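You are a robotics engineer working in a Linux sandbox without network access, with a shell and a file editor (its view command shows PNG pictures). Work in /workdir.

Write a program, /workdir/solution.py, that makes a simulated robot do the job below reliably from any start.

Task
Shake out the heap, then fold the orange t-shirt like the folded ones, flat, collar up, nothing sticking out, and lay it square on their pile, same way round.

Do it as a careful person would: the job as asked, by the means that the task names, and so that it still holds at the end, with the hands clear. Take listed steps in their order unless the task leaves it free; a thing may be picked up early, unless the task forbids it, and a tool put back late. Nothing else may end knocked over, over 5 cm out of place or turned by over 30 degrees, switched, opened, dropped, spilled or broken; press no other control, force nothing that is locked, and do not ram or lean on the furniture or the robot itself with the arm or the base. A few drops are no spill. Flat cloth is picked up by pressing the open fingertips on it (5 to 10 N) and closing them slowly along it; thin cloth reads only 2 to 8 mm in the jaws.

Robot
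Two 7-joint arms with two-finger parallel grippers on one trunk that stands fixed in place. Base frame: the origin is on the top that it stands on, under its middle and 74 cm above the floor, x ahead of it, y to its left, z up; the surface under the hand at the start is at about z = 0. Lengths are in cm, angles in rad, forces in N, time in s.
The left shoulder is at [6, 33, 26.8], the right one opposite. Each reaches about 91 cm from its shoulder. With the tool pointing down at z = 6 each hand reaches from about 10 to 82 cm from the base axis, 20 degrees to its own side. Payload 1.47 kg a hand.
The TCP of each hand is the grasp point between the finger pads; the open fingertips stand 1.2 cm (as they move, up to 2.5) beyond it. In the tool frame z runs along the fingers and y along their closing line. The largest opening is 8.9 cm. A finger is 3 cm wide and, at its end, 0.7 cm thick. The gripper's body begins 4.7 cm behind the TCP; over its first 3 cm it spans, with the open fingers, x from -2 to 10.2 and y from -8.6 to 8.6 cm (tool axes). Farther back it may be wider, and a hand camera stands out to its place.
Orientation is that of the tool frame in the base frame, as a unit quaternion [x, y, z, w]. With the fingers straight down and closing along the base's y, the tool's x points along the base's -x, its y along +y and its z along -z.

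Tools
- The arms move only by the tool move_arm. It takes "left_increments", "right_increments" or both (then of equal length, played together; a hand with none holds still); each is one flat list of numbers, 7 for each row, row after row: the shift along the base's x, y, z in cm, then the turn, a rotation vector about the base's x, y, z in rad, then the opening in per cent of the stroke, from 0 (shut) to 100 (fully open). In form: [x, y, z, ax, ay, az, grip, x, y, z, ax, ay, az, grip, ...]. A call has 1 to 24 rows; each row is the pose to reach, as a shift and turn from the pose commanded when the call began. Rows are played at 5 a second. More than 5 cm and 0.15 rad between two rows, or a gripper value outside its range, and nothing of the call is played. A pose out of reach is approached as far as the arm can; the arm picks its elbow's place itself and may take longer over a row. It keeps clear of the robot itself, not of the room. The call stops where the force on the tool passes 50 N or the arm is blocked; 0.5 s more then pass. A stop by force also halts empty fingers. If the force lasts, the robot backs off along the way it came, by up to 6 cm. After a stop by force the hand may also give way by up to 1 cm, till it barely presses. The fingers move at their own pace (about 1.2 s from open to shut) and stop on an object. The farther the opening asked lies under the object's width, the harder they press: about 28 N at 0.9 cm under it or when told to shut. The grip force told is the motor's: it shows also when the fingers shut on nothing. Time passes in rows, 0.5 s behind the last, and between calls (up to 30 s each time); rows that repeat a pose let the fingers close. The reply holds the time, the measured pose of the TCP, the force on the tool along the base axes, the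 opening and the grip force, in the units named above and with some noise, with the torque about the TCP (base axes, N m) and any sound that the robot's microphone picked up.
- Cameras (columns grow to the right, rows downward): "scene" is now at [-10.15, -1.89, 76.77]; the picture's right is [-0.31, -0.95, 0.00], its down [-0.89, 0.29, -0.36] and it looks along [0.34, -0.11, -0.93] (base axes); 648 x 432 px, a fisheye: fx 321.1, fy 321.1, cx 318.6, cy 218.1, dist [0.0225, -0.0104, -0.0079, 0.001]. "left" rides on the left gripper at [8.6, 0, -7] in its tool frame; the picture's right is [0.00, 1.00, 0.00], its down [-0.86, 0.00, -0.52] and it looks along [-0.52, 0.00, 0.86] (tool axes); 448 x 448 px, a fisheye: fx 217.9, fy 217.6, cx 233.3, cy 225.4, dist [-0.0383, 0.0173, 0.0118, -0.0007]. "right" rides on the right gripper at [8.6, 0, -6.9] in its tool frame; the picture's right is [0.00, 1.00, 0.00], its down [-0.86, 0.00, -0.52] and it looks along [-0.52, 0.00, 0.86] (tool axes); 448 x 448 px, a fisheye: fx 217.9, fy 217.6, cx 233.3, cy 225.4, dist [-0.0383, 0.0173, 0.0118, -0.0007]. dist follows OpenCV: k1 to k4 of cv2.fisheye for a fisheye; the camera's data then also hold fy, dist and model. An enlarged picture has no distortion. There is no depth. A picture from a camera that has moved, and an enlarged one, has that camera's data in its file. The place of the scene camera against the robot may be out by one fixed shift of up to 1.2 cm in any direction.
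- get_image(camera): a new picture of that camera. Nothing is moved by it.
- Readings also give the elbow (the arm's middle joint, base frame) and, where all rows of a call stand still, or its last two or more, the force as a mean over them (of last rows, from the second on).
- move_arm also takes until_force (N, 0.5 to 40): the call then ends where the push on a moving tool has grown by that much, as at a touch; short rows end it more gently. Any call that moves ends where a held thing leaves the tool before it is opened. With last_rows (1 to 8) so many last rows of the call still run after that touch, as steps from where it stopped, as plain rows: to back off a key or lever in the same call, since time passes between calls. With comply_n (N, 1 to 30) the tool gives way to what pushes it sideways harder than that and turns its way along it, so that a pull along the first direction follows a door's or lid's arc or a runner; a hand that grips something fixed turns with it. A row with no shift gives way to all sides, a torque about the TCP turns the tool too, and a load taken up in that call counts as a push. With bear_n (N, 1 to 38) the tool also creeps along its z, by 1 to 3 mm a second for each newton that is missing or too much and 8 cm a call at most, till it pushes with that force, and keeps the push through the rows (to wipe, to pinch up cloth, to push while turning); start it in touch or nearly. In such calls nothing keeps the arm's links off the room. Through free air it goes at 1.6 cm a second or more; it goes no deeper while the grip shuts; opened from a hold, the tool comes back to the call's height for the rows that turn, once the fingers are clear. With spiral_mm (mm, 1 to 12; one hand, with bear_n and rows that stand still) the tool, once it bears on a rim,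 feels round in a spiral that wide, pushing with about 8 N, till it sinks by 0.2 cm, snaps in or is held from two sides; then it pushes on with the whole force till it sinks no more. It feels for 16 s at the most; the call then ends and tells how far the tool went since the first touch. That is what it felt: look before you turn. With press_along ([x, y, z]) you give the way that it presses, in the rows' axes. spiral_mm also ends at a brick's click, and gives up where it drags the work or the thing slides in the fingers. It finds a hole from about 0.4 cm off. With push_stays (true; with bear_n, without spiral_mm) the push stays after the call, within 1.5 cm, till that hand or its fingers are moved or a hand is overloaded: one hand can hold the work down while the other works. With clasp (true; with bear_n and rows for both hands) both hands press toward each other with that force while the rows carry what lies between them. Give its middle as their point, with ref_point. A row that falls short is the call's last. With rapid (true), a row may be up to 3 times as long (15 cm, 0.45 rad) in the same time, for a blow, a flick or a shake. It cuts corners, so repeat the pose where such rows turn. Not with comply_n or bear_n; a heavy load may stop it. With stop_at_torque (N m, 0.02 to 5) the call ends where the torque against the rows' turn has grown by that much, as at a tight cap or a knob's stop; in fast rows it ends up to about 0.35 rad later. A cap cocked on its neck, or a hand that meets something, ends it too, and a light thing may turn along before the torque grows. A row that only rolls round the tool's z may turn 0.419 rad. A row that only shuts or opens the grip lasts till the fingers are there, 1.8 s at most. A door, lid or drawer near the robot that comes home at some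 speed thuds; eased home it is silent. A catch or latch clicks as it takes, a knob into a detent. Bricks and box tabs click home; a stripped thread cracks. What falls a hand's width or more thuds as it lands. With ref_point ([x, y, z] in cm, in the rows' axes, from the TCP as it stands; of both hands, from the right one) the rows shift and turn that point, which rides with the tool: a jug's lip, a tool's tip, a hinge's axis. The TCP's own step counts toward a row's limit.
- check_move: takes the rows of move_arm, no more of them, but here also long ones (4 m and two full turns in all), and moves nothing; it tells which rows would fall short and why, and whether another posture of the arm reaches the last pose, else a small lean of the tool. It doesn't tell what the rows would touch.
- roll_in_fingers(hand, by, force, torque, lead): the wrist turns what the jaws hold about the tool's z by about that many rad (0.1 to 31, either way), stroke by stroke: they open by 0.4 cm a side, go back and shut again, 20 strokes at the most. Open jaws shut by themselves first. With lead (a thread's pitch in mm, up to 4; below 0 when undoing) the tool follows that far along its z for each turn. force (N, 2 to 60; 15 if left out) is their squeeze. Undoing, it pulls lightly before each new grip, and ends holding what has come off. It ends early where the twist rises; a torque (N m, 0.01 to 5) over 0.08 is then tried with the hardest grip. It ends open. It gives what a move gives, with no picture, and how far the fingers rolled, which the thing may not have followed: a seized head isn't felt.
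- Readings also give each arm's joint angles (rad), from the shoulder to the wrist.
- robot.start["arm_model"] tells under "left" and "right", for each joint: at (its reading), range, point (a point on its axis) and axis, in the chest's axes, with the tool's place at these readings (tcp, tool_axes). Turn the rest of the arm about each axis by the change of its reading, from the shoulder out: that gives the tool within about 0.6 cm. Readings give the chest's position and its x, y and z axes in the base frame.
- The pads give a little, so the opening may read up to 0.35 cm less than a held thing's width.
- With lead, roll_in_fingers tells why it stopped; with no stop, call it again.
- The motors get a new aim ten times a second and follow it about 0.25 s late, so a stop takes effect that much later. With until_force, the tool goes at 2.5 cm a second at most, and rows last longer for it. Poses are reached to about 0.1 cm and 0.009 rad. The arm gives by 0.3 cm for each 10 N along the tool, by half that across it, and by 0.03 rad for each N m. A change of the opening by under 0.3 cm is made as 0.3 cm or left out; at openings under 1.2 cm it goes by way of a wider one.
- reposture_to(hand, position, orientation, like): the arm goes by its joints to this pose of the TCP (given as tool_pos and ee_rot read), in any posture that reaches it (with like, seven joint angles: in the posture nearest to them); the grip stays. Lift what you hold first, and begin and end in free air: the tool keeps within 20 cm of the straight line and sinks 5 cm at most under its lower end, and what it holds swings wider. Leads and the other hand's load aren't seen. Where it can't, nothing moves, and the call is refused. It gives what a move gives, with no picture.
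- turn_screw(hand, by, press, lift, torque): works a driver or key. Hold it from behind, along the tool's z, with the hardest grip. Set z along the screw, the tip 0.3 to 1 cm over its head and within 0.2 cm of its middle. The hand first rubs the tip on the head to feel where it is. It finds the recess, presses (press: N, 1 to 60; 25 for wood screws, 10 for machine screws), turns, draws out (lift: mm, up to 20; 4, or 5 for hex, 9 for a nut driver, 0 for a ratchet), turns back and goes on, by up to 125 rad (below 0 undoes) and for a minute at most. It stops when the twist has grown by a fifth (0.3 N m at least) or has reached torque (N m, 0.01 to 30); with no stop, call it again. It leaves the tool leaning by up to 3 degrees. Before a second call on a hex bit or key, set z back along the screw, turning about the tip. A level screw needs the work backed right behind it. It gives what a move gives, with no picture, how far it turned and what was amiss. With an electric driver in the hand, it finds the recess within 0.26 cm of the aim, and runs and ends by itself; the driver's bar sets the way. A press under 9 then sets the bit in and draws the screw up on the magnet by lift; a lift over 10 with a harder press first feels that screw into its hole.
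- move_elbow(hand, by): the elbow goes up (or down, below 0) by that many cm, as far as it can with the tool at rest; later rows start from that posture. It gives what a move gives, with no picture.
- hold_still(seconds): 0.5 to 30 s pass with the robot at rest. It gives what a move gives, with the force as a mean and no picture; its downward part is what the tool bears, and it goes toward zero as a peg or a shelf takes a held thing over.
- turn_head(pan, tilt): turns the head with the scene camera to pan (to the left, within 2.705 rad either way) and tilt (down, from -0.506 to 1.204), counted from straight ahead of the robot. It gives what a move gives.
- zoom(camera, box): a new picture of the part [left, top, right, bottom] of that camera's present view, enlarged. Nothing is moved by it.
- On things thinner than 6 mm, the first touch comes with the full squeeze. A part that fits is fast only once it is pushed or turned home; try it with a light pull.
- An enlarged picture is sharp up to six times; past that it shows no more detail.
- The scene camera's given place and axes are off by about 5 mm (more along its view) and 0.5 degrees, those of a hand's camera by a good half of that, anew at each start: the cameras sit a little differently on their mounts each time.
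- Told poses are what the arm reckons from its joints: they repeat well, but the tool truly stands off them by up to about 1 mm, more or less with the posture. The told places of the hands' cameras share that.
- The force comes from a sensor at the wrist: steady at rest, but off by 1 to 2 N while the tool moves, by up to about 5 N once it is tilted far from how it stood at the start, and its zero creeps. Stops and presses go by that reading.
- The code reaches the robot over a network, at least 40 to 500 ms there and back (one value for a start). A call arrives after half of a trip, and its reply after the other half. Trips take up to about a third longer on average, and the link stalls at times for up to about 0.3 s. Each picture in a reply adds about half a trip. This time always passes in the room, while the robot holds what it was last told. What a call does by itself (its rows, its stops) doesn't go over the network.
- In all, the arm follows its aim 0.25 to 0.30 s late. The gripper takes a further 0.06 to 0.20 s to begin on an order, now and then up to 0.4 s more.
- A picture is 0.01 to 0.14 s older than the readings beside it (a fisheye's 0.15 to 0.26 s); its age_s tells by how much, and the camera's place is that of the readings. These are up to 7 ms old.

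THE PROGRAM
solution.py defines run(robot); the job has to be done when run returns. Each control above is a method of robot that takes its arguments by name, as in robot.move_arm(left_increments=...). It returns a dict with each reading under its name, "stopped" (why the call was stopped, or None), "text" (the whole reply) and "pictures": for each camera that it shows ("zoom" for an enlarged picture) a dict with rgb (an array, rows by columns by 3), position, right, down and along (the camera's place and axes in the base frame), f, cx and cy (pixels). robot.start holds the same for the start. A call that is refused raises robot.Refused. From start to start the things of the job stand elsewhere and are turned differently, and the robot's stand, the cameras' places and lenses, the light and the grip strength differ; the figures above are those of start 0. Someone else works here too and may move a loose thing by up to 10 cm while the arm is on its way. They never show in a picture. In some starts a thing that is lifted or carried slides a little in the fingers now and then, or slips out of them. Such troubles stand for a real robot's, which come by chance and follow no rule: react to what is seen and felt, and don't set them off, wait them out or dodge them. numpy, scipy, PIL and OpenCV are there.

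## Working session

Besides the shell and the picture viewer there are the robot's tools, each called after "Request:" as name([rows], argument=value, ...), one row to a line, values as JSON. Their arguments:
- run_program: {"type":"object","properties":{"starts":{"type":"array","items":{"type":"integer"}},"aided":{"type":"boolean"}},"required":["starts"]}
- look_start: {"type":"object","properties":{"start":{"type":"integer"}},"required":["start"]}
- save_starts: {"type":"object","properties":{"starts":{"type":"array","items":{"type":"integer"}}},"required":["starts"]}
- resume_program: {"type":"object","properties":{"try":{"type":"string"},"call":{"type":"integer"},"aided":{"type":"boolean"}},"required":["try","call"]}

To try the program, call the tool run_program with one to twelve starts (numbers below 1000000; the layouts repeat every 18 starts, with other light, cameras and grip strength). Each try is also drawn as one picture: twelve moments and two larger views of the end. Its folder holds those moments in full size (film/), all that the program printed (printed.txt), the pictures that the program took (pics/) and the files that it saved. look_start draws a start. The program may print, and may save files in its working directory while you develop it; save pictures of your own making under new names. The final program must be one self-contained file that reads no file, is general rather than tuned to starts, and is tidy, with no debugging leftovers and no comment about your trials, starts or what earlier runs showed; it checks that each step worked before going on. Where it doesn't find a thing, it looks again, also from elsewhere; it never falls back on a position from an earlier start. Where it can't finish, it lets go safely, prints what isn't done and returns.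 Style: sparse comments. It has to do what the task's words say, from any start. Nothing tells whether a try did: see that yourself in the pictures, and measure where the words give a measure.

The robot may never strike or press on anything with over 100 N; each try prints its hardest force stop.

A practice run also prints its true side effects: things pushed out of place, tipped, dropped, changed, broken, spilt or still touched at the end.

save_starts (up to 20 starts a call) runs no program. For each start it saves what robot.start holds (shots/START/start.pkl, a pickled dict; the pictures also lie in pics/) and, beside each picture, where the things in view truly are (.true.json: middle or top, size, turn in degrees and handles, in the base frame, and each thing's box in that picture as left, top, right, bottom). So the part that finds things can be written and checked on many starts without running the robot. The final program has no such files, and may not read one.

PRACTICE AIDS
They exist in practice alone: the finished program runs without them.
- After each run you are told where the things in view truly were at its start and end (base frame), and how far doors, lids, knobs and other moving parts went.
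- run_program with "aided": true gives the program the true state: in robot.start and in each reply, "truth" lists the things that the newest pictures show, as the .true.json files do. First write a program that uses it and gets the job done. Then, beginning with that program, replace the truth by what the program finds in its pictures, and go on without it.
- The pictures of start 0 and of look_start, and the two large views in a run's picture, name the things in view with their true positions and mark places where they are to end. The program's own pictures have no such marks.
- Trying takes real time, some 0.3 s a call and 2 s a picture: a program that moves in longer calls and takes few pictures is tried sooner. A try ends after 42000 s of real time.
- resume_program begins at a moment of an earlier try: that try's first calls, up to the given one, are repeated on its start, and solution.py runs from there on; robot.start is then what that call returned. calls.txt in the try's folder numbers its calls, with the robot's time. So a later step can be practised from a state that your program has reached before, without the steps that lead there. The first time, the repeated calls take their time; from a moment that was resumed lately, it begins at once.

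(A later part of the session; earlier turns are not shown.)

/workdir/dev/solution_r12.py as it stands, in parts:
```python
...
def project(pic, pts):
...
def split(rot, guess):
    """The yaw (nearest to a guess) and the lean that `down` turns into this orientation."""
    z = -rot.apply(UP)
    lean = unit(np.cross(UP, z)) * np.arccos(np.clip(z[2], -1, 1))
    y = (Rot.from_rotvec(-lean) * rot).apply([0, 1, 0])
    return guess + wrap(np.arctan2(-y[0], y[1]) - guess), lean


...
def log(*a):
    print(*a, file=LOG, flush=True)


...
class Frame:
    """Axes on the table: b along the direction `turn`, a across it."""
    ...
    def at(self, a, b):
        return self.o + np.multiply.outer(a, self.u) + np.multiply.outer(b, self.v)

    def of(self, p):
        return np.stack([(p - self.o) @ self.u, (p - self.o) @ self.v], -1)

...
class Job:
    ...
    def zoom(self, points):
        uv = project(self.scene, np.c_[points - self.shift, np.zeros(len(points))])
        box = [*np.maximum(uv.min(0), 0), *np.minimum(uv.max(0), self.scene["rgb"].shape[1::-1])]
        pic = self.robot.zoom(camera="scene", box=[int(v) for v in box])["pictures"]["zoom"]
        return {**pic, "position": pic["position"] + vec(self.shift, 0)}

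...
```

View /workdir/pics/m.png

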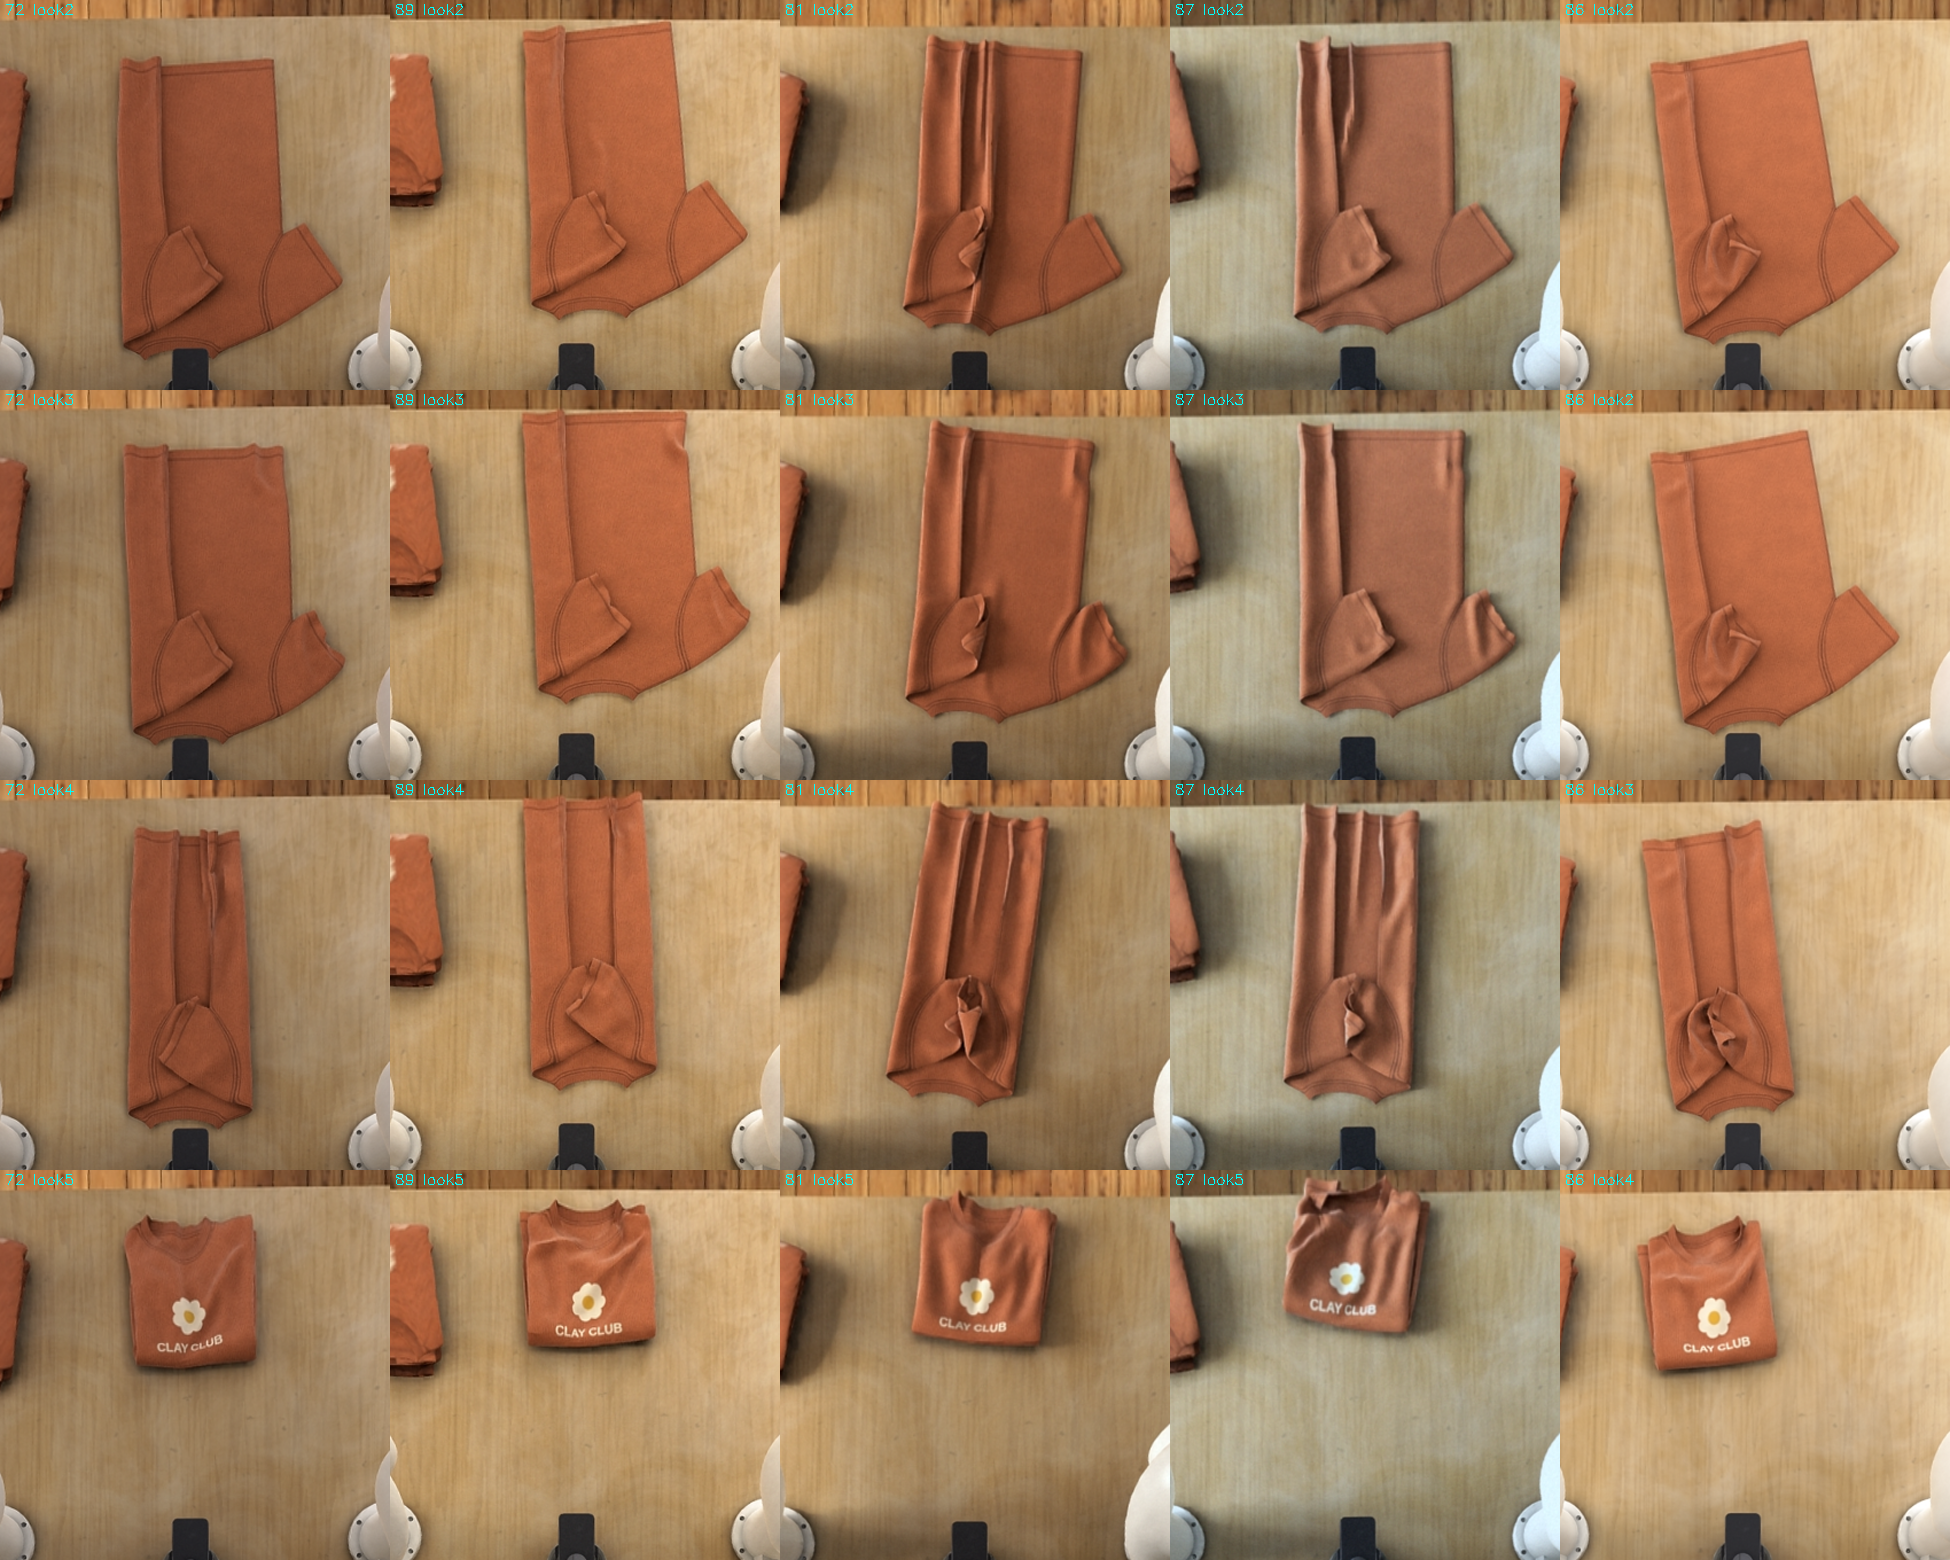

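```bash
cd /workdir; grep -n -A62 'def let_go' dev/work_r11.py | head -90; grep -h '^P ' runs/011_start*/log.txt;  python - <<'EOF'
import cv2,glob,numpy as np,re
cells=[]
for d in sorted(glob.glob('/workdir/runs/011_start*')):
    s=int(d.split('start')[1])
    if s%18 in (1,4,6,10): continue
    for k in (2,3):
        im=cv2.imread(f'{d}/look{k:02d}.png')[20:360,150:490]
        im=cv2.resize(im,(330,330),interpolation=cv2.INTER_CUBIC); cv2.putText(im,f'{s} look{k}',(4,14),0,0.5,(255,255,0),1); cells.append(im)
n=6; cells+=[cells[0]*0]*(-len(cells)%n)
cv2.imwrite('/workdir/pics/m.png',np.vstack([np.hstack(cells[i:i+n]) for i in range(0,len(cells),n)]))
EOF
```

```text
156:    def let_go(self, sweep, grip=50):
157-        """Opens the hands and wipes each held edge flat along its sweep."""
158-        A = self.arms
159-        A.go({h: [(None, None, grip), (A.pos(h) + vec(d, 0),), (A.pos(h) + vec(d, 3),)] for h, d in sweep.items()}, step=2.1)
160-        self.park(list(sweep), 4)
161-
162-    def share(self, p, q):
163-        """Which hand takes which point, so that the arms keep apart, and how well."""
164-        def room(points):
165-            l, r = (np.linspace(self.arms.chain[h].point[0, :2], points[h], 12) for h in HANDS)
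166-            stretch = max(np.linalg.norm(line[-1] - line[0]) for line in (l, r))
167-            return np.linalg.norm(l[:, None] - r, axis=-1).min() - 3 * max(stretch - 74, 0)
168-        points = max(({"left": p, "right": q}, {"left": q, "right": p}), key=room)
169-        return points, room(points)
170-
171-    # Folding
172-
173-    def turn_over(self, at, reach, way, z, apex, pull=0.0):
174-        A = self.arms
175-        ways = {h: [] for h in at}
176-        if pull > 0:
177-            at = {h: p - vec(way * pull, 0) for h, p in at.items()}
178-            ways = {h: [(p + UP,)] for h, p in at.items()}
179-        for t in np.linspace(0, 1, 7)[1:]:
180-            s = 0.3 * (1 - np.cos(PI * t)) + 0.4 * t
181-            for h, p in at.items():
182-                ways[h].append((p + vec(way * 2 * reach[h] * s, z * t + apex * reach[h] * np.sin(PI * t)),))
183-        self.move(ways, step=3 + max(reach.values()) / 20, hold=1)
184-        dev_snap(self, list(at)[:1])  #dev
185-        self.let_go({h: way * 4 for h in at})
186-
187-    def fold_side(self, f, s):
188-        half, grip = self.pile.size[0] / 2, 50
189-        gap = grip * STROKE
190-        a = np.arange(15, CUFF[0] + 1, 0.2)
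191-        p = f.at(s * a, CUFF[1])
192-        cuff = min(a[sample(self.mask | self.blind, p)].max(initial=17), CUFF[0])
193-        b = next((b for b in np.arange(4, 12) if sample(self.inset, f.at(s * (SIDE_SEAM + 2), b)) > 2.2), 12)
194-        inner = np.array([(cuff - 2.5, CUFF[1]), (SIDE_SEAM - 2.5, b)])
195-        way = -s * f.u
196-        points, _ = self.share(*f.at(s * (inner[:, 0] + gap / 2), inner[:, 1]))
197-        reach = {h: s * f.of(p)[0] - gap / 2 - half for h, p in points.items()}
198-        pull = 0 if self.folded else np.clip(f.at(0, 42)[1] * np.sign(way[1]) - 1, 0, 6)
199-        at = self.pinch({h: self.grasp(h, p, way, also=[p - way * pull, p + way * 2 * reach[h]]) for h, p in points.items()}, grip)
200-        self.frame = Frame(f.o - way * (gap / 2 + pull), f.turn)
201-        self.turn_over(at, reach, way, 0.8, 0.7, pull)
202-
203-    def fold_half(self, f):
204-        grip = P.get("half_grip", 65)
205-        gap = grip * STROKE
206-        both = np.array([-8, 8])
207-        on_table = lambda b: sample(self.inset, f.at(both, b + gap + 0.8)).min() > 0.5
208-        off_post = lambda b: all(x + 1.3 * max(abs(y) - 3, 0) > 10.7 for x, y in f.at(both, b + gap / 2))
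209-        b = next((b for b in np.arange(LENGTH - 5.1, 38, -0.5) if on_table(b) and off_post(b)), 38)
210-        reach = b - 24.5
211-        points, _ = self.share(*f.at(both, b + gap / 2))
212-        at = self.pinch({h: self.grasp(h, p, f.v, 1.6 * PI) for h, p in points.items()}, grip)
213-        self.frame = Frame(f.at(0, gap / 2), f.turn)
214-        self.turn_over(at, dict.fromkeys(at, reach), -f.v, 1.6, 0.8)
215-
216-    def swing_round(self, k):
217-        """Tows the folded shirt by its fold until it lies the same way round as the pile, handy for both arms."""
218-        A, h, grip, radius = self.arms, "right", 60, P.get("radius", 15)
P {}
P {}
P {'depth': 4, 'tow_lift': 1.5}
P {'radius': 19, 'z_end': 1.2, 'sweep': 2.5}
P {}
P {'half_grip': 55, 'depth': 2.2, 'over': 3.5}
P {}
P {'first': True, 'toward': False, 'limit': 5200}
P {'first': True, 'toward': True, 'limit': 5200}
P {}
P {'tow_depth': 4, 'over': 1.5}
P {}
```

View /workdir/pics/m.png

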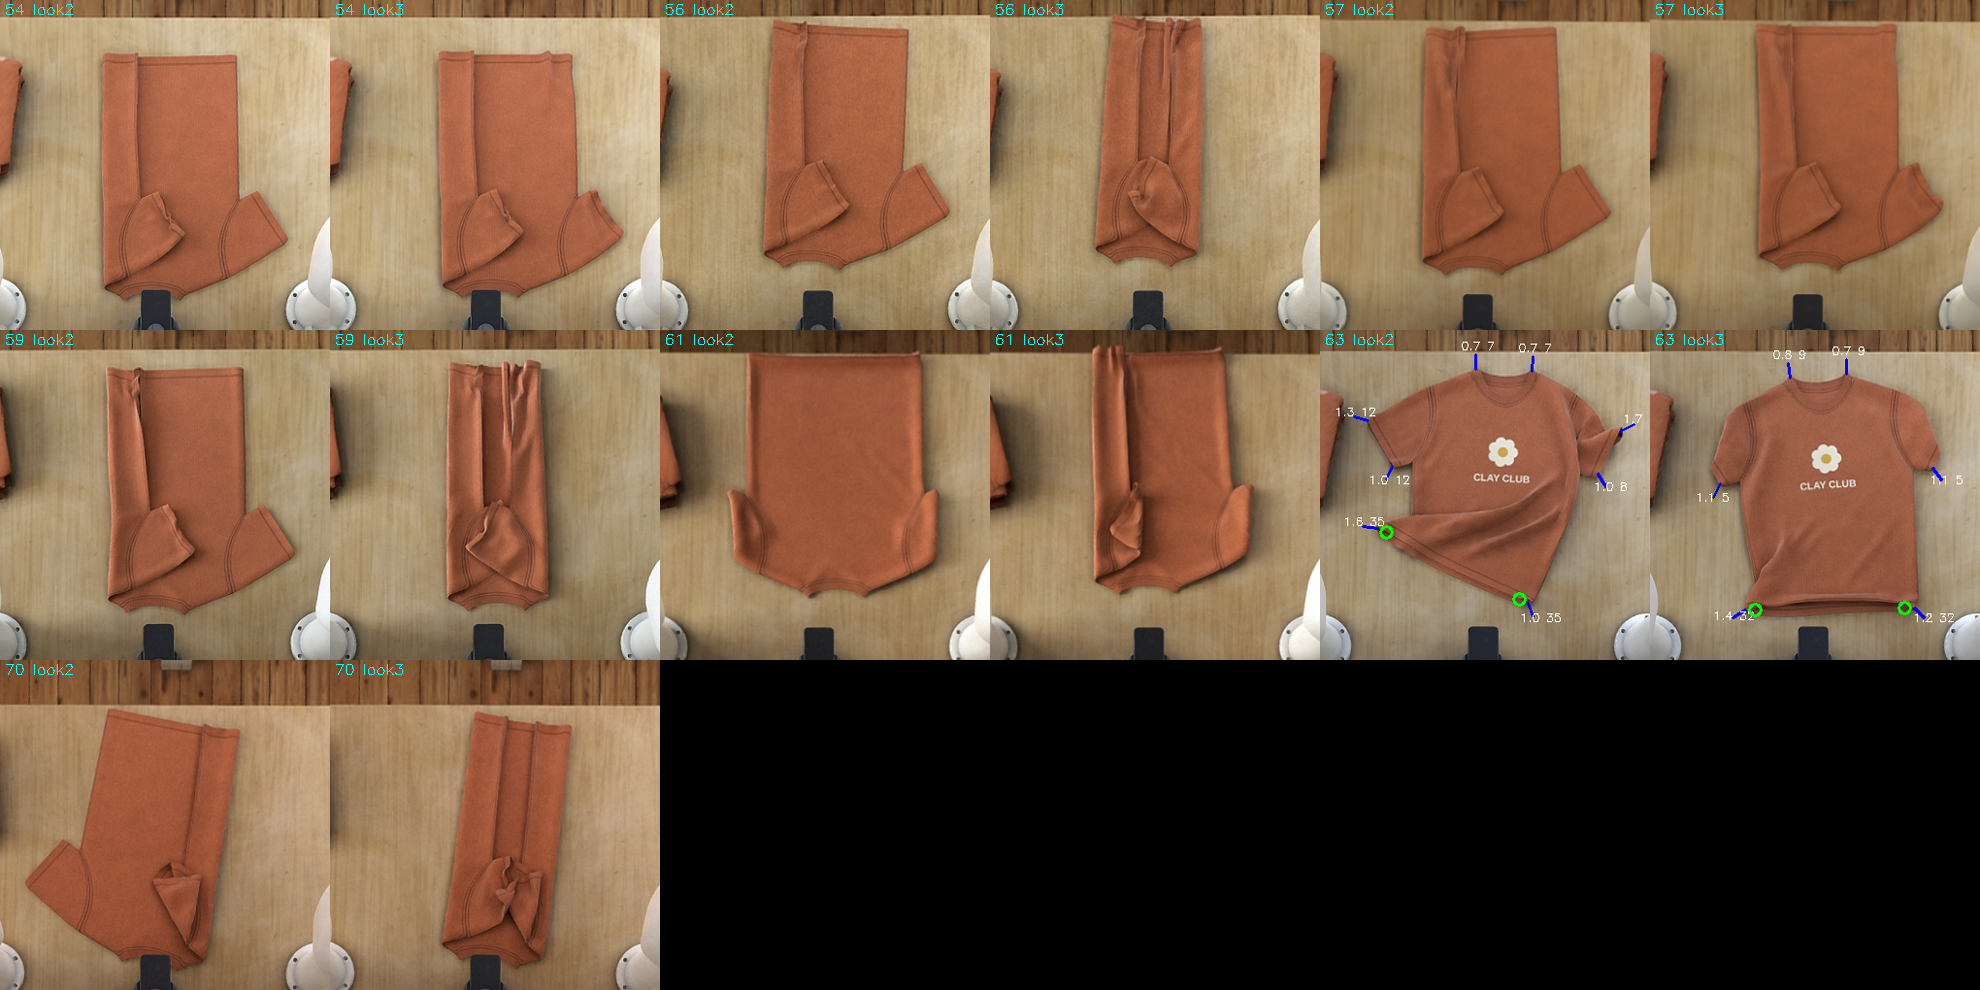

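```bash
cd /workdir; python - <<'EOF'
import sys,json,glob,cv2,numpy as np,ast
sys.path.insert(0,'/workdir'); import solution as S
def load(f):
    p=json.load(open(f[:-4]+'.json')); p['rgb']=cv2.imread(f)[...,::-1].copy(); return p
cells=[];W=500
for s,f in ((86,'086_left'),(81,'096_left'),(72,'086_left'),(81,'008_left')):
    d=f'/workdir/runs/012_start{s}'
    th=json.load(open(f'/workdir/shots/{int(s)%18}/pics/000_scene.true.json'))['things']
    F=S.Frame(th[1]['centre'][:2],np.radians(th[1]['yaw']-90))
    p=load(d+'/pics/'+f+'.png')
    a,b=np.meshgrid(np.linspace(-16,16,W),np.linspace(16,-16,W))
    uv=S.project(p,np.dstack([F.at(a,b),np.full(a.shape,5.4 if f!='008_left' else 3)])).astype(np.float32)
    im=cv2.remap(p['rgb'],uv[...,0],uv[...,1],cv2.INTER_CUBIC)[...,::-1].copy()
    px=lambda ab:np.int32((np.array(ab)*[1,-1]+16)*W/32)
    for m,c in ((0,(0,255,0)),(2.5,(255,0,0)),(-2.5,(255,0,0))): cv2.rectangle(im,px((-10.75-m,-12.2-m)),px((10.75+m,12.2+m)),c,1)
    e=[l for l in open(d+'/log.txt') if l.startswith('end [')]
    if e and f!='008_left':
        print(e[0])
        t=ast.literal_eval(e[-1][4:])[0]; q=F.of(np.array(t['corners'])[:,:2])
        for v in q: cv2.circle(im,px(v),3,(0,255,255),-1)
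        print(q.round(1).tolist())
        L=sorted(glob.glob(d+'/pics/*zoom.png')); z=[x for x in L if x.split('/')[-1]>f][0]
        z=cv2.resize(cv2.imread(z)[120:560,120:560],(W,W))
    else: z=im*0
    cells.append(np.vstack([im,z]))
cv2.imwrite('/workdir/pics/m.png',np.hstack(cells))
EOF
```

```text
end [{'name': 'orange t-shirt', 'centre': [45.5, 39.6, 5.4], 'corners': [[52.4, 26.4, 6.1], [58.8, 45.6, 4.6], [37.3, 52.5, 6.5], [31.4, 33.1, 4.3]], 'top_z': 7.9, 'own_corners': [[33.9, 38.9, 5.2], [35.9, 46.3, 5.6], [46.1, 43.3, 5.6], [46.8, 40.9, 6.6]], 'lies_open': 0.29, 'neck': [34.8, 44.8, 4.9]}, {'name': 'folded orange t-shirt', 'centre': [44.8, 39.6, 3.1], 'size': [21.5, 24.4, 2.1], 'yaw': 76.0, 'tilt': 0, 'foot_top_z': [2.1, 4.1]}, {'name': 'folded orange t-shirt', 'centre': [44.0, 40.9, 1.0], 'size': [21.5, 24.4, 2.1], 'yaw': 73.0, 'tilt': 0, 'foot_top_z': [-0.2, 2.2]}]

[[11.0, 10.6], [-9.2, 12.1], [-10.7, -10.4], [9.5, -11.4]]
end [{'name': 'orange t-shirt', 'centre': [46.6, 37.8, 5.3], 'corners': [[53.9, 24.5, 5.5], [59.6, 45.3, 6.8], [39.0, 52.0, 4.2], [31.8, 32.2, 5.2]], 'top_z': 7.8, 'own_corners': [[34.0, 37.2, 5.3], [36.8, 46.5, 5.3], [48.3, 42.4, 4.7], [45.1, 31.0, 5.0]], 'lies_open': 0.29, 'neck': [35.8, 40.6, 4.9]}, {'name': 'folded orange t-shirt', 'centre': [45.9, 38.7, 3.1], 'size': [21.5, 24.4, 2.1], 'yaw': 73.0, 'tilt': 0, 'foot_top_z': [2.1, 4.1]}, {'name': 'folded orange t-shirt', 'centre': [45.2, 39.8, 1.0], 'size': [21.5, 24.4, 2.1], 'yaw': 71.0, 'tilt': 0, 'foot_top_z': [-0.2, 2.2]}]

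[[11.3, 11.7], [-10.3, 11.1], [-10.7, -10.6], [10.4, -11.7]]
```

View /workdir/pics/m.png

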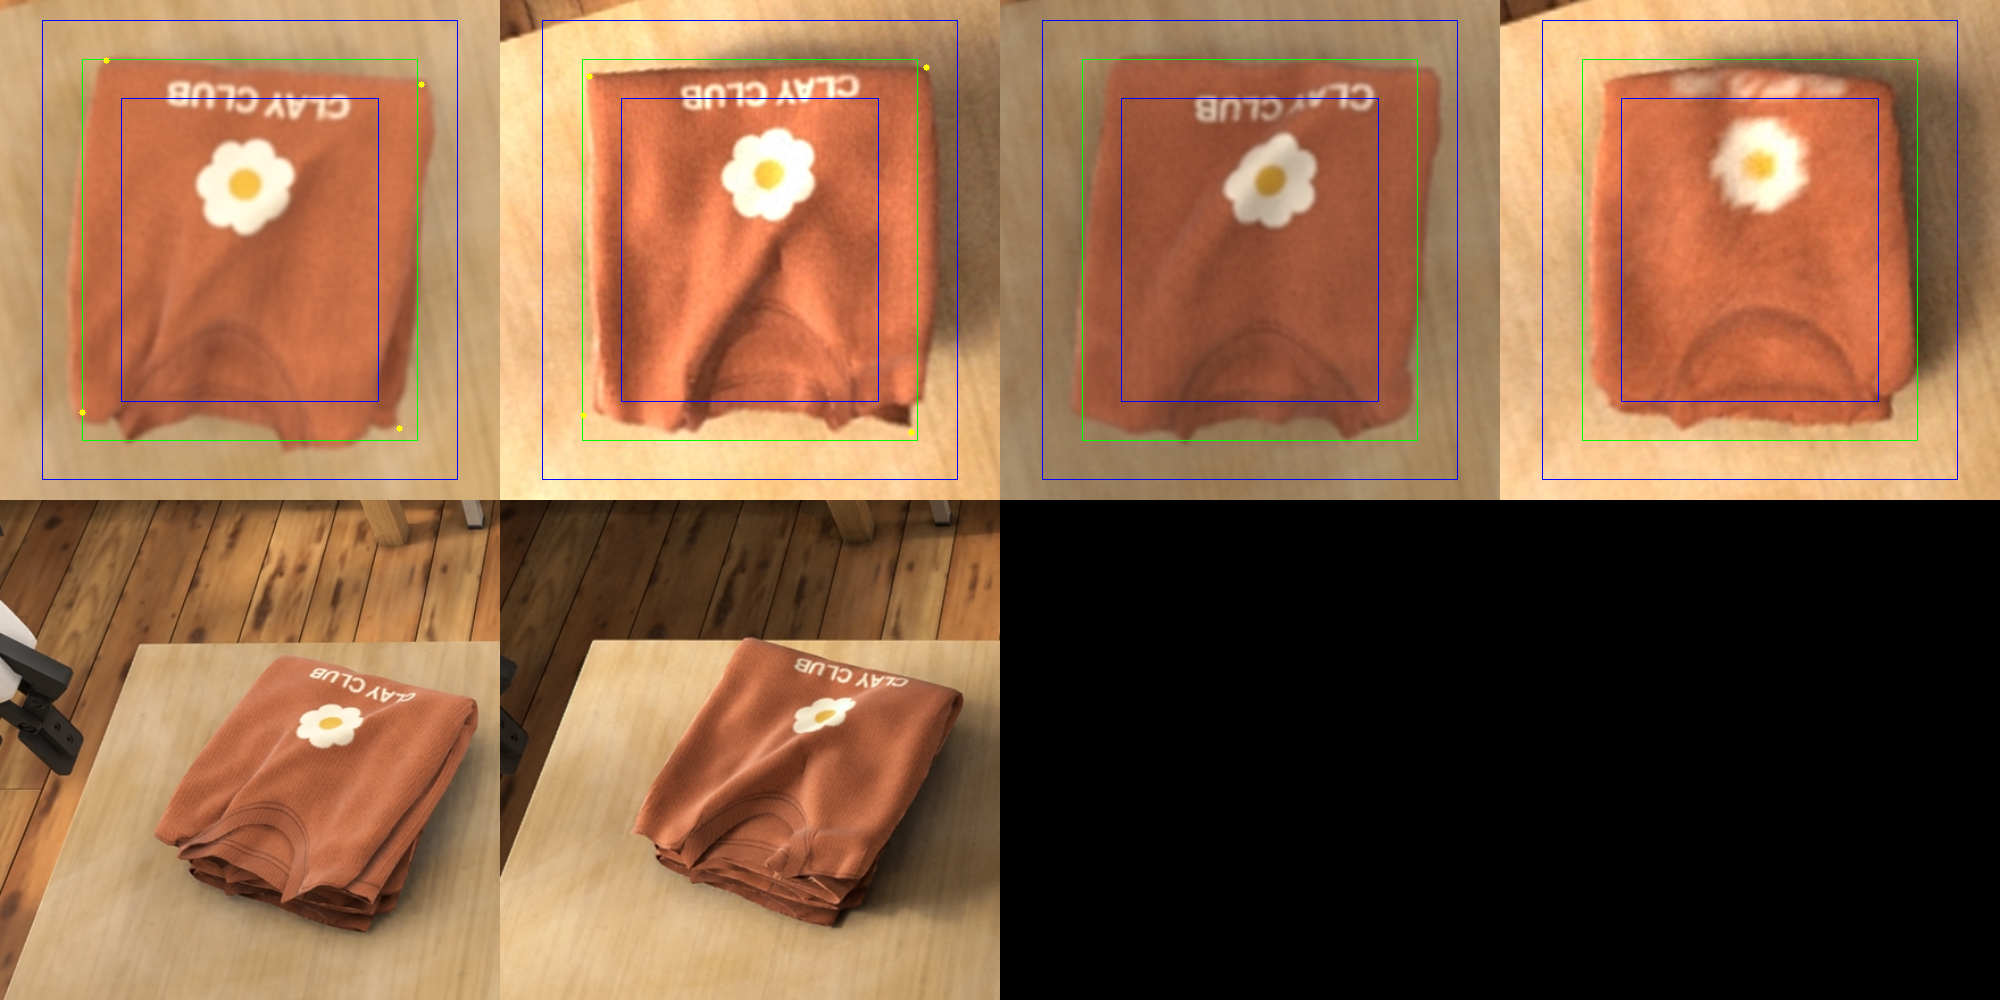

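```bash
cd /workdir; grep -H 'RETRY' runs/*/log.txt | cut -d: -f1,2 | sort | uniq -c | cut -c1-120; grep -il -E 'slip|thud|left the tool|leaves the tool' runs/*/log.txt; grep -h -i -E 'slip|thud|left the tool|leaves the tool' runs/*/log.txt | cut -c1-330 | head; cat runs/012_start86/calls.txt | head -30
```

```text
      1 runs/008_start36/log.txt:RETRY a hand did not get there
      1 runs/008_start52/log.txt:RETRY a hand did not get there
      2 runs/011_start54/log.txt:RETRY the fingers missed the cloth
      1 runs/011_start54/log.txt:RETRY the shirt is not where it was seen
      1 runs/011_start57/log.txt:RETRY the fingers missed the cloth
      1 runs/011_start63/log.txt:RETRY the fingers missed the cloth
      1 runs/011_start73/log.txt:RETRY the shirt is not where it was seen
      2 runs/012_start72/log.txt:RETRY the fingers missed the cloth
      1 runs/012_start81/log.txt:RETRY the fingers missed the cloth
     10 runs/012_start82/log.txt:RETRY a hand did not get there
      1 runs/012_start87/log.txt:RETRY the fingers missed the cloth
      1 runs/012_start89/log.txt:RETRY the fingers missed the cloth
1 3.0 s reposture_to
2 6.0 s reposture_to
3 7.3 s turn_head
4 7.4 s get_image
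5 7.7 s zoom
6 9.4 s move_arm
7 9.5 s get_image
8 10.9 s move_arm
9 11.1 s get_image
10 12.5 s move_arm
11 13.8 s zoom
12 16.8 s move_arm
13 17.0 s get_image
14 17.3 s get_image
15 19.4 s move_arm
16 25.6 s move_arm
17 29.6 s move_arm
18 32.3 s move_arm
19 32.4 s get_image
20 32.5 s get_image
21 34.9 s move_arm
22 35.0 s zoom
23 38.1 s move_arm
24 38.3 s get_image
25 38.6 s get_image
26 41.0 s move_arm
27 47.3 s move_arm
28 50.5 s move_arm
29 54.9 s move_arm
30 55.1 s get_image
```

```bash
cd /workdir; cat dev/fake.py dev/fake2.py dev/replay.py dev/t8.py dev/build.sh
```

```text
"""Dry run: a stand-in robot that checks row limits and reach, with still pictures."""
import sys, pickle, json, os, importlib.util, numpy as np
from scipy.spatial.transform import Rotation as Rot
K=int(sys.argv[1]); k=K%18; os.makedirs(f'/tmp/dry_start{K}',exist_ok=True)
s=pickle.load(open(f'/workdir/shots/{k}/start.pkl','rb')); s['truth']=json.load(open(f'/workdir/shots/{k}/pics/000_scene.true.json'))['things']
os.chdir(f'/tmp/dry_start{K}')
spec=importlib.util.spec_from_file_location('sol','/workdir/solution.py'); S=importlib.util.module_from_spec(spec); spec.loader.exec_module(S)
t=s['truth'][0]; c=np.array(t['own_corners'])[:,:2]; FAR=max(c[:2,0].max()+2,58)
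SH=S.paint(S.Frame(c[:2].mean(0),S.angle(S.perp(c[0]-c[1]))).at(*S.SHIRT.T)) if t['lies_open']>.9 else np.linalg.norm(S.GRID-t['centre'][:2],axis=-1)<10
class Fake:
    class Refused(Exception): pass
    def __init__(f):
        f.start=s; f.s={a:b for a,b in s.items() if a!='pictures'}; f.s['text']=''
        f.ch={h:S.Chain(s['arm_model'][h],np.array(s['chest position'])) for h in S.HANDS}
    def out(f,**k): return {**f.s,'pictures':{},**k}
    def turn_head(f,**k): return f.out()
    def hold_still(f,**k): return f.out()
    def render(f,pos,right,down,along,fl,n):
        v,u=np.mgrid[:n[0],:n[1]]; u=(u-n[1]/2)/fl; v=(v-n[0]/2)/fl; r=np.hypot(u,v)+1e-9; fish=fl<400; q=np.sin(r)/r if fish else 1+0*r; d=(np.cos(r) if fish else 1+0*r)[...,None]*along+(u*q)[...,None]*right+(v*q)[...,None]*down
        hit=lambda z:(pos+d*((z-pos[2])/np.minimum(d[...,2],-1e-3))[...,None])[...,:2]
        img=np.zeros((*n,3),np.uint8); img[:]=(120,70,40); p=hit(0)
        img[(p[...,0]<FAR)&(np.abs(p[...,1]-2)<63)]=(170,140,100)
        img[S.sample(SH,p)]=(170,85,55)
        t=s['truth'][1]; F=S.Frame(t['centre'][:2],np.radians(t['yaw']-90))
        for z in (1,2,3.1): img[(np.abs(F.of(hit(z)))<[10.75,12.2]).all(-1)]=(170,85,55)
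        img[np.linalg.norm(F.of(hit(4.1))-[0,6],axis=-1)<2.6]=(220,215,200)
        return dict(model='fisheye' if fish else None,dist=[0]*4,rgb=img,position=list(pos),right=list(right),down=list(down),along=list(along),f=fl,cx=n[1]/2,cy=n[0]/2)
    def scene(f,fl,n): return f.render(np.array([-9,0,77.4]),np.array([0,-1.,0]),np.array([-.89,0,-.4555]),np.array([.4555,0,-.89]),fl,n)
    def get_image(f,camera):
        if camera=='scene': return f.out(pictures={camera:f.scene(321,(432,648))})
        R=Rot.from_quat(f.s[camera+'_ee_rot'])
        return f.out(pictures={camera:f.render(f.s[camera+'_tool_pos']+R.apply([8.6,0,-7]),R.apply([0,1,0]),R.apply([-.857,0,-.516]),R.apply([-.516,0,.857]),218,(448,448))})
    def zoom(f,camera,box): return f.out(pictures={'zoom':f.scene(430,(648,648))})
    def put(f,h,p,r,q):
        q,e=f.ch[h].solve(np.array(p),r,q)
        f.s[h+'_tool_pos']=list(p); f.s[h+'_ee_rot']=list(r.as_quat()); f.s[h+'_joint angles']=list(q); return e
    def reposture_to(f,hand,position,orientation,like):
        f.put(hand,position,Rot.from_quat(orientation),like); return f.out()
    def move_arm(f,rapid=False,**k):
        t=''
        for h in S.HANDS:
            if h+'_increments' not in k: continue
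            rows=np.array(k[h+'_increments']).reshape(-1,7); assert len(rows)<=24
            p0,r0=np.array(f.s[h+'_tool_pos']),Rot.from_quat(f.s[h+'_ee_rot']); pp,pr=np.zeros(3),Rot.identity()
            for i,w in enumerate(rows):
                r=Rot.from_rotvec(w[3:6]); m=3 if rapid else 1
                assert np.linalg.norm(w[:3]-pp)<=5*m and (r*pr.inv()).magnitude()<=0.15*m and 0<=w[6]<=100,(h,i,w)
                pp,pr=w[:3],r
                e=f.put(h,p0+w[:3],r*r0,f.s[h+'_joint angles'])
                if e>0.5: t=f'REACH {h} row {i} err {e:.1f} q {np.round(f.s[h+"_joint angles"],1)}'
            f.s[h+'_opening']=max(0.3,round(w[6]*0.0888,2))
        f.s['clock']+=0.2*len(rows)+0.6
        return f.out(text=t)
S.run(Fake())
"""Dry run of single ops with the stand-in robot: reach and row limits."""
import sys,re
src=open('/workdir/dev/fake.py').read().replace('S.run(Fake())','')
exec(src)
S.dev_look=lambda *a:None
J=S.Job(S.Logged(Fake()))
for h in S.HANDS: J.arms.reposture(h,*J.park_pose(h))
J.survey(); J.look(); J.register=lambda pts:dict.fromkeys(pts,0)
def attempt(name,fn):
    S.log('==',name)
    try: fn()
    except S.Retry as e: S.log('RETRY',e); J.recover()
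far=J.far=float(sys.argv[2])
for faces in (True,False):
    J.hanging=lambda x,top:(48,faces)
    for ends in ([(np.array([far-8,10.]),np.array([0,1.])),(np.array([far-40,8.]),np.array([0,1.]))],
                 [(np.array([far-8,-24.]),np.array([0.2,-1.])),(np.array([far-40,-18.]),np.array([0.2,-1.]))],
                 [(np.array([12,14.]),np.array([-1,0.])),(np.array([12,-18.]),np.array([-1,0.]))],
                 [(np.array([far-2,12.]),np.array([1,0.])),(np.array([far-2,-20.]),np.array([1,0.]))]):
        attempt(f'hem {faces} {ends[0][0]}',lambda:J.shake_two(ends,True))
attempt('nonhem',lambda:J.shake_two([(np.array([36,-5.]),np.array([0,1.])),(np.array([40,-42.]),np.array([0.5,-.85]))],False))
attempt('one',lambda:J.shake_one(np.array([28,-18.]),np.array([-.7,.7])))
attempt('one pile',lambda:J.shake_one(J.pile.at(0,4),J.pile.v,5))
for f in (S.Frame((max(far-50,11)-2,-2),-0.1),S.Frame((59.5,-4),np.pi)):
    f.hem=0; J.mask=S.paint(f.at(*S.SHIRT.T)); J.folded=()
    for s_ in (1,-1): attempt(f'side {f.o} {s_}',lambda:J.fold_side(f,s_))
    attempt('half',lambda:J.fold_half(f))
    k=S.Packet(S.paint(f.at(np.array([-10.5,10.5,10.5,-10.5]),np.array([0,0,24,24]))),f.at(0,17))
    attempt('tow',lambda:J.tow(k))
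k.lay((42,-6),-0.3); attempt('carry',lambda:J.carry(k,0,J.pile,J.height))
k.lay(J.pile.o,J.pile.turn); attempt('back',lambda:J.carry(k,J.height+1.5,S.Frame((42,-5),J.pile.turn),0))
"""Rebuilds a Job at each look of a recorded try."""
import sys,json,glob,cv2,re,ast,os,numpy as np
os.makedirs('/tmp/rep_start0',exist_ok=True); os.chdir('/tmp/rep_start0')
sys.path.insert(0,'/workdir'); import solution as S
S.dev_look=lambda *a:None
LINES=[]
S.log=lambda *a:LINES.append(' '.join(map(str,a)))
def load(f):
    p=json.load(open(f[:-4]+'.json')); p['rgb']=cv2.imread(f)[...,::-1].copy(); return p
def looks(rnd,s):
    d=glob.glob(f'/workdir/runs/{rnd:03d}_*start{s}')[0]
    files=[f for f in sorted(glob.glob(d+'/pics/*.png')) if '/000_' not in f]; k=0; seq=[]
    for l in open(d+'/log.txt'):
        if l[0]=='#' and re.search(r':(get_image|zoom) ',l): seq.append(('pic',files[k])); k+=1
        elif l[0]=='#': seq.append(('move',None))
        elif l.startswith('look '): seq.append(('look',l))
    pics=[f for t,f in seq if t=='pic']
    import pickle
    st=pickle.load(open(f'/workdir/shots/{s%18}/start.pkl','rb'))
    q=[]; hp=pics[2:4]
    class R:
        start=st
        def zoom(self,**k): return {'pictures':{'zoom':load(q.pop(0))}}
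        def get_image(self,camera): return {'pictures':{camera:load(hp.pop(0))}}
    J=S.Job(R()); J.scene=load(pics[0]); J.set_table(); q.append(pics[1])
    J.from_above=lambda pts:[J.hand_picture('left') for p in pts]
    assert J.find_pile(),'no pile'; n=0
    J.find_pile=lambda:LINES.append('PILE MOVED') and False
    J.hp,J.seq=hp,seq
    for i,(t,l) in enumerate(seq):
        if t=='look':
            n+=1; q[:]=[seq[i-1][1]]; J.look(); q[:]=[seq[i+1][1] if i+1<len(seq) and seq[i+1][0]=='pic' and 'zoom' in seq[i+1][1] else seq[i-1][1]]*3
            J.pic={**load(seq[i-1][1])}; J.pic['position']=np.array(J.pic['position'])+S.vec(J.shift,0); J.i=i
            m=re.search(r'\{.*\}',l)
            yield n,J,ast.literal_eval(m[0]) if m else None
"""t8.py ROUND starts: what the present code decides at each recorded look"""
from replay import *
import multiprocessing as mp
rnd=int(sys.argv[1])
def one(s):
    out,ims=[],[]
    for n,J,t in looks(rnd,s):
        act=[]
        im=S.top_view(J.pic,0.4)[...,::-1].copy(); px=lambda p:S.to_px(p).astype(int)
        def pairs(J,rim,corners,pairs):
            for p in rim.edge[rim.stitched][::3]: cv2.circle(im,px(p),2,(0,255,255),-1)
            for i in corners: cv2.line(im,px(rim.edge[i]),px(rim.edge[i]+S.unit(rim.out[i])*3),(255,0,0),2)
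        S.dev_pairs=pairs
        def two(ends,hem):
            act.append(f'two hem={hem}')
            for p,_ in ends: cv2.circle(im,px(p),8,(0,255,0) if hem else (255,255,255),3)
            J.held=[p for p,_ in ends]
        def one_(p,out,z=0): act.append('one'); cv2.circle(im,px(p),8,(255,0,255),3); J.held=[np.array([38,-42])]
        def side(f,s_):
            act.append(f'side {s_}'); J.frame,J.folded=f,(*J.folded,s_)
            for p in f.at(*S.SHIRT.T): cv2.circle(im,px(p),1,(0,255,0),-1)
        J.shake_two,J.shake_one,J.fold_side=two,one_,side
        J.fold_half=lambda f:act.append('half'); J.tow=lambda k:act.append('tow'); J.carry=lambda *a:act.append('carry'); J.search=lambda:act.append('search'); J.laid=None
        J.look=lambda:None; J.hem_holds=0
        J.step(); del J.look
        if J.mask is not None: cv2.polylines(im,[px(S.outline(J.mask))],True,(255,255,0),1)
        out.append(f'{s}.{n} {act} | '+' | '.join(LINES)); LINES.clear()
        im=cv2.resize(im[20:400,160:660],(330,250),interpolation=cv2.INTER_AREA); cv2.putText(im,f'{s}.{n} {act}',(4,14),0,0.45,(255,255,0),1); ims.append(im)
    return out,ims
res=mp.Pool(6).map(one,[int(v) for v in sys.argv[2].split(',')])
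for o,_ in res: print('\n'.join(l[:330] for l in o))
a=sum((i for _,i in res),[]); a+=[a[0]*0]*(-len(a)%7)
cv2.imwrite('/workdir/pics/m.png',np.vstack([np.hstack(a[i:i+7]) for i in range(0,len(a),7)]))
#!/bin/sh
cd /workdir; cat dev/base.py dev/log.py dev/shape.py dev/work.py dev/exp3.py > solution.py
```

```bash
cd /workdir; for s in 54 56 57 59 61 70; do echo $s $(grep -E '^P |^packet|DONE|TIME' runs/011_start$s/log.txt | cut -c1-100 | tr '\n' '|'); done; python dev/fin.py 11 54,56,57,59,70 400
```

```text
54 P {}|packet [47.47261816 -1.45957564] 3.12 [23.64656135 21.89400478] 3.4 1.3 [1.50640484 5.39630829]|
56 P {'depth': 4, 'tow_lift': 1.5}|packet [53.32441443 -2.17775477] 3.11 [21.45709658 24.56211187] 0.9 0.8 [0.85837939 3.74840535]|packet [43.33710919 -6.85842752] -0.58 [21.28110967 22.30425968] 2.2 0.5 [0.3017033 6.28444681]|
57 P {'radius': 19, 'z_end': 1.2, 'sweep': 2.5}|packet [52.29627355 -1.56439982] -3.16 [21.2238001 24.00575761] 1.0 0.5 [-0.226093 3.519102]|packet [ 41.71769475 -10.64670506] -0.16 [21.13926824 23.06772726] 1.8 0.8 [-0.66014152 6.78147772]|
59 P {'half_grip': 55, 'depth': 2.2, 'over': 3.5}|
61 P {'first': True, 'toward': False, 'limit': 5200}|
70 P {'tow_depth': 4, 'over': 1.5}|packet [43.98203247 -6.86119297] 3.0 [20.73042903 23.95006907] 1.3 0.2 [0.23422299 3.28176906]|packet [43.59473631 -4.71595858] -0.34 [20.47436911 22.53552496] 1.8 0.4 [-0.22576821 6.68573918]|
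54 centre [35.2 -2.9] corners [[49.0, -12.9], [53.5, 12.6], [26.9, 5.8], [22.2, -18.6]] neck [ 31.2 -12.3] top 4.4
56 centre [0.3 2.2] corners [[10.1, 13.5], [-10.1, 12.4], [-10.8, -9.0], [10.2, -9.2]] neck [  0.9 -10.1] top 8.0
57 centre [-0.1  2.2] corners [[10.6, 12.2], [-9.4, 13.0], [-10.8, -8.8], [10.9, -9.9]] neck [ -1.4 -10. ] top 8.3
59 centre [ 61.7 -13.6] corners [[76.2, -15.7], [72.0, -6.7], [44.1, -14.2], [46.0, -23.2]] neck [57.4 -6.3] top 5.1
70 centre [-0.6  1.8] corners [[8.9, -10.1], [9.7, 12.3], [-10.6, 12.7], [-11.3, -9.3]] neck [  0.  -10.2] top 7.5
```

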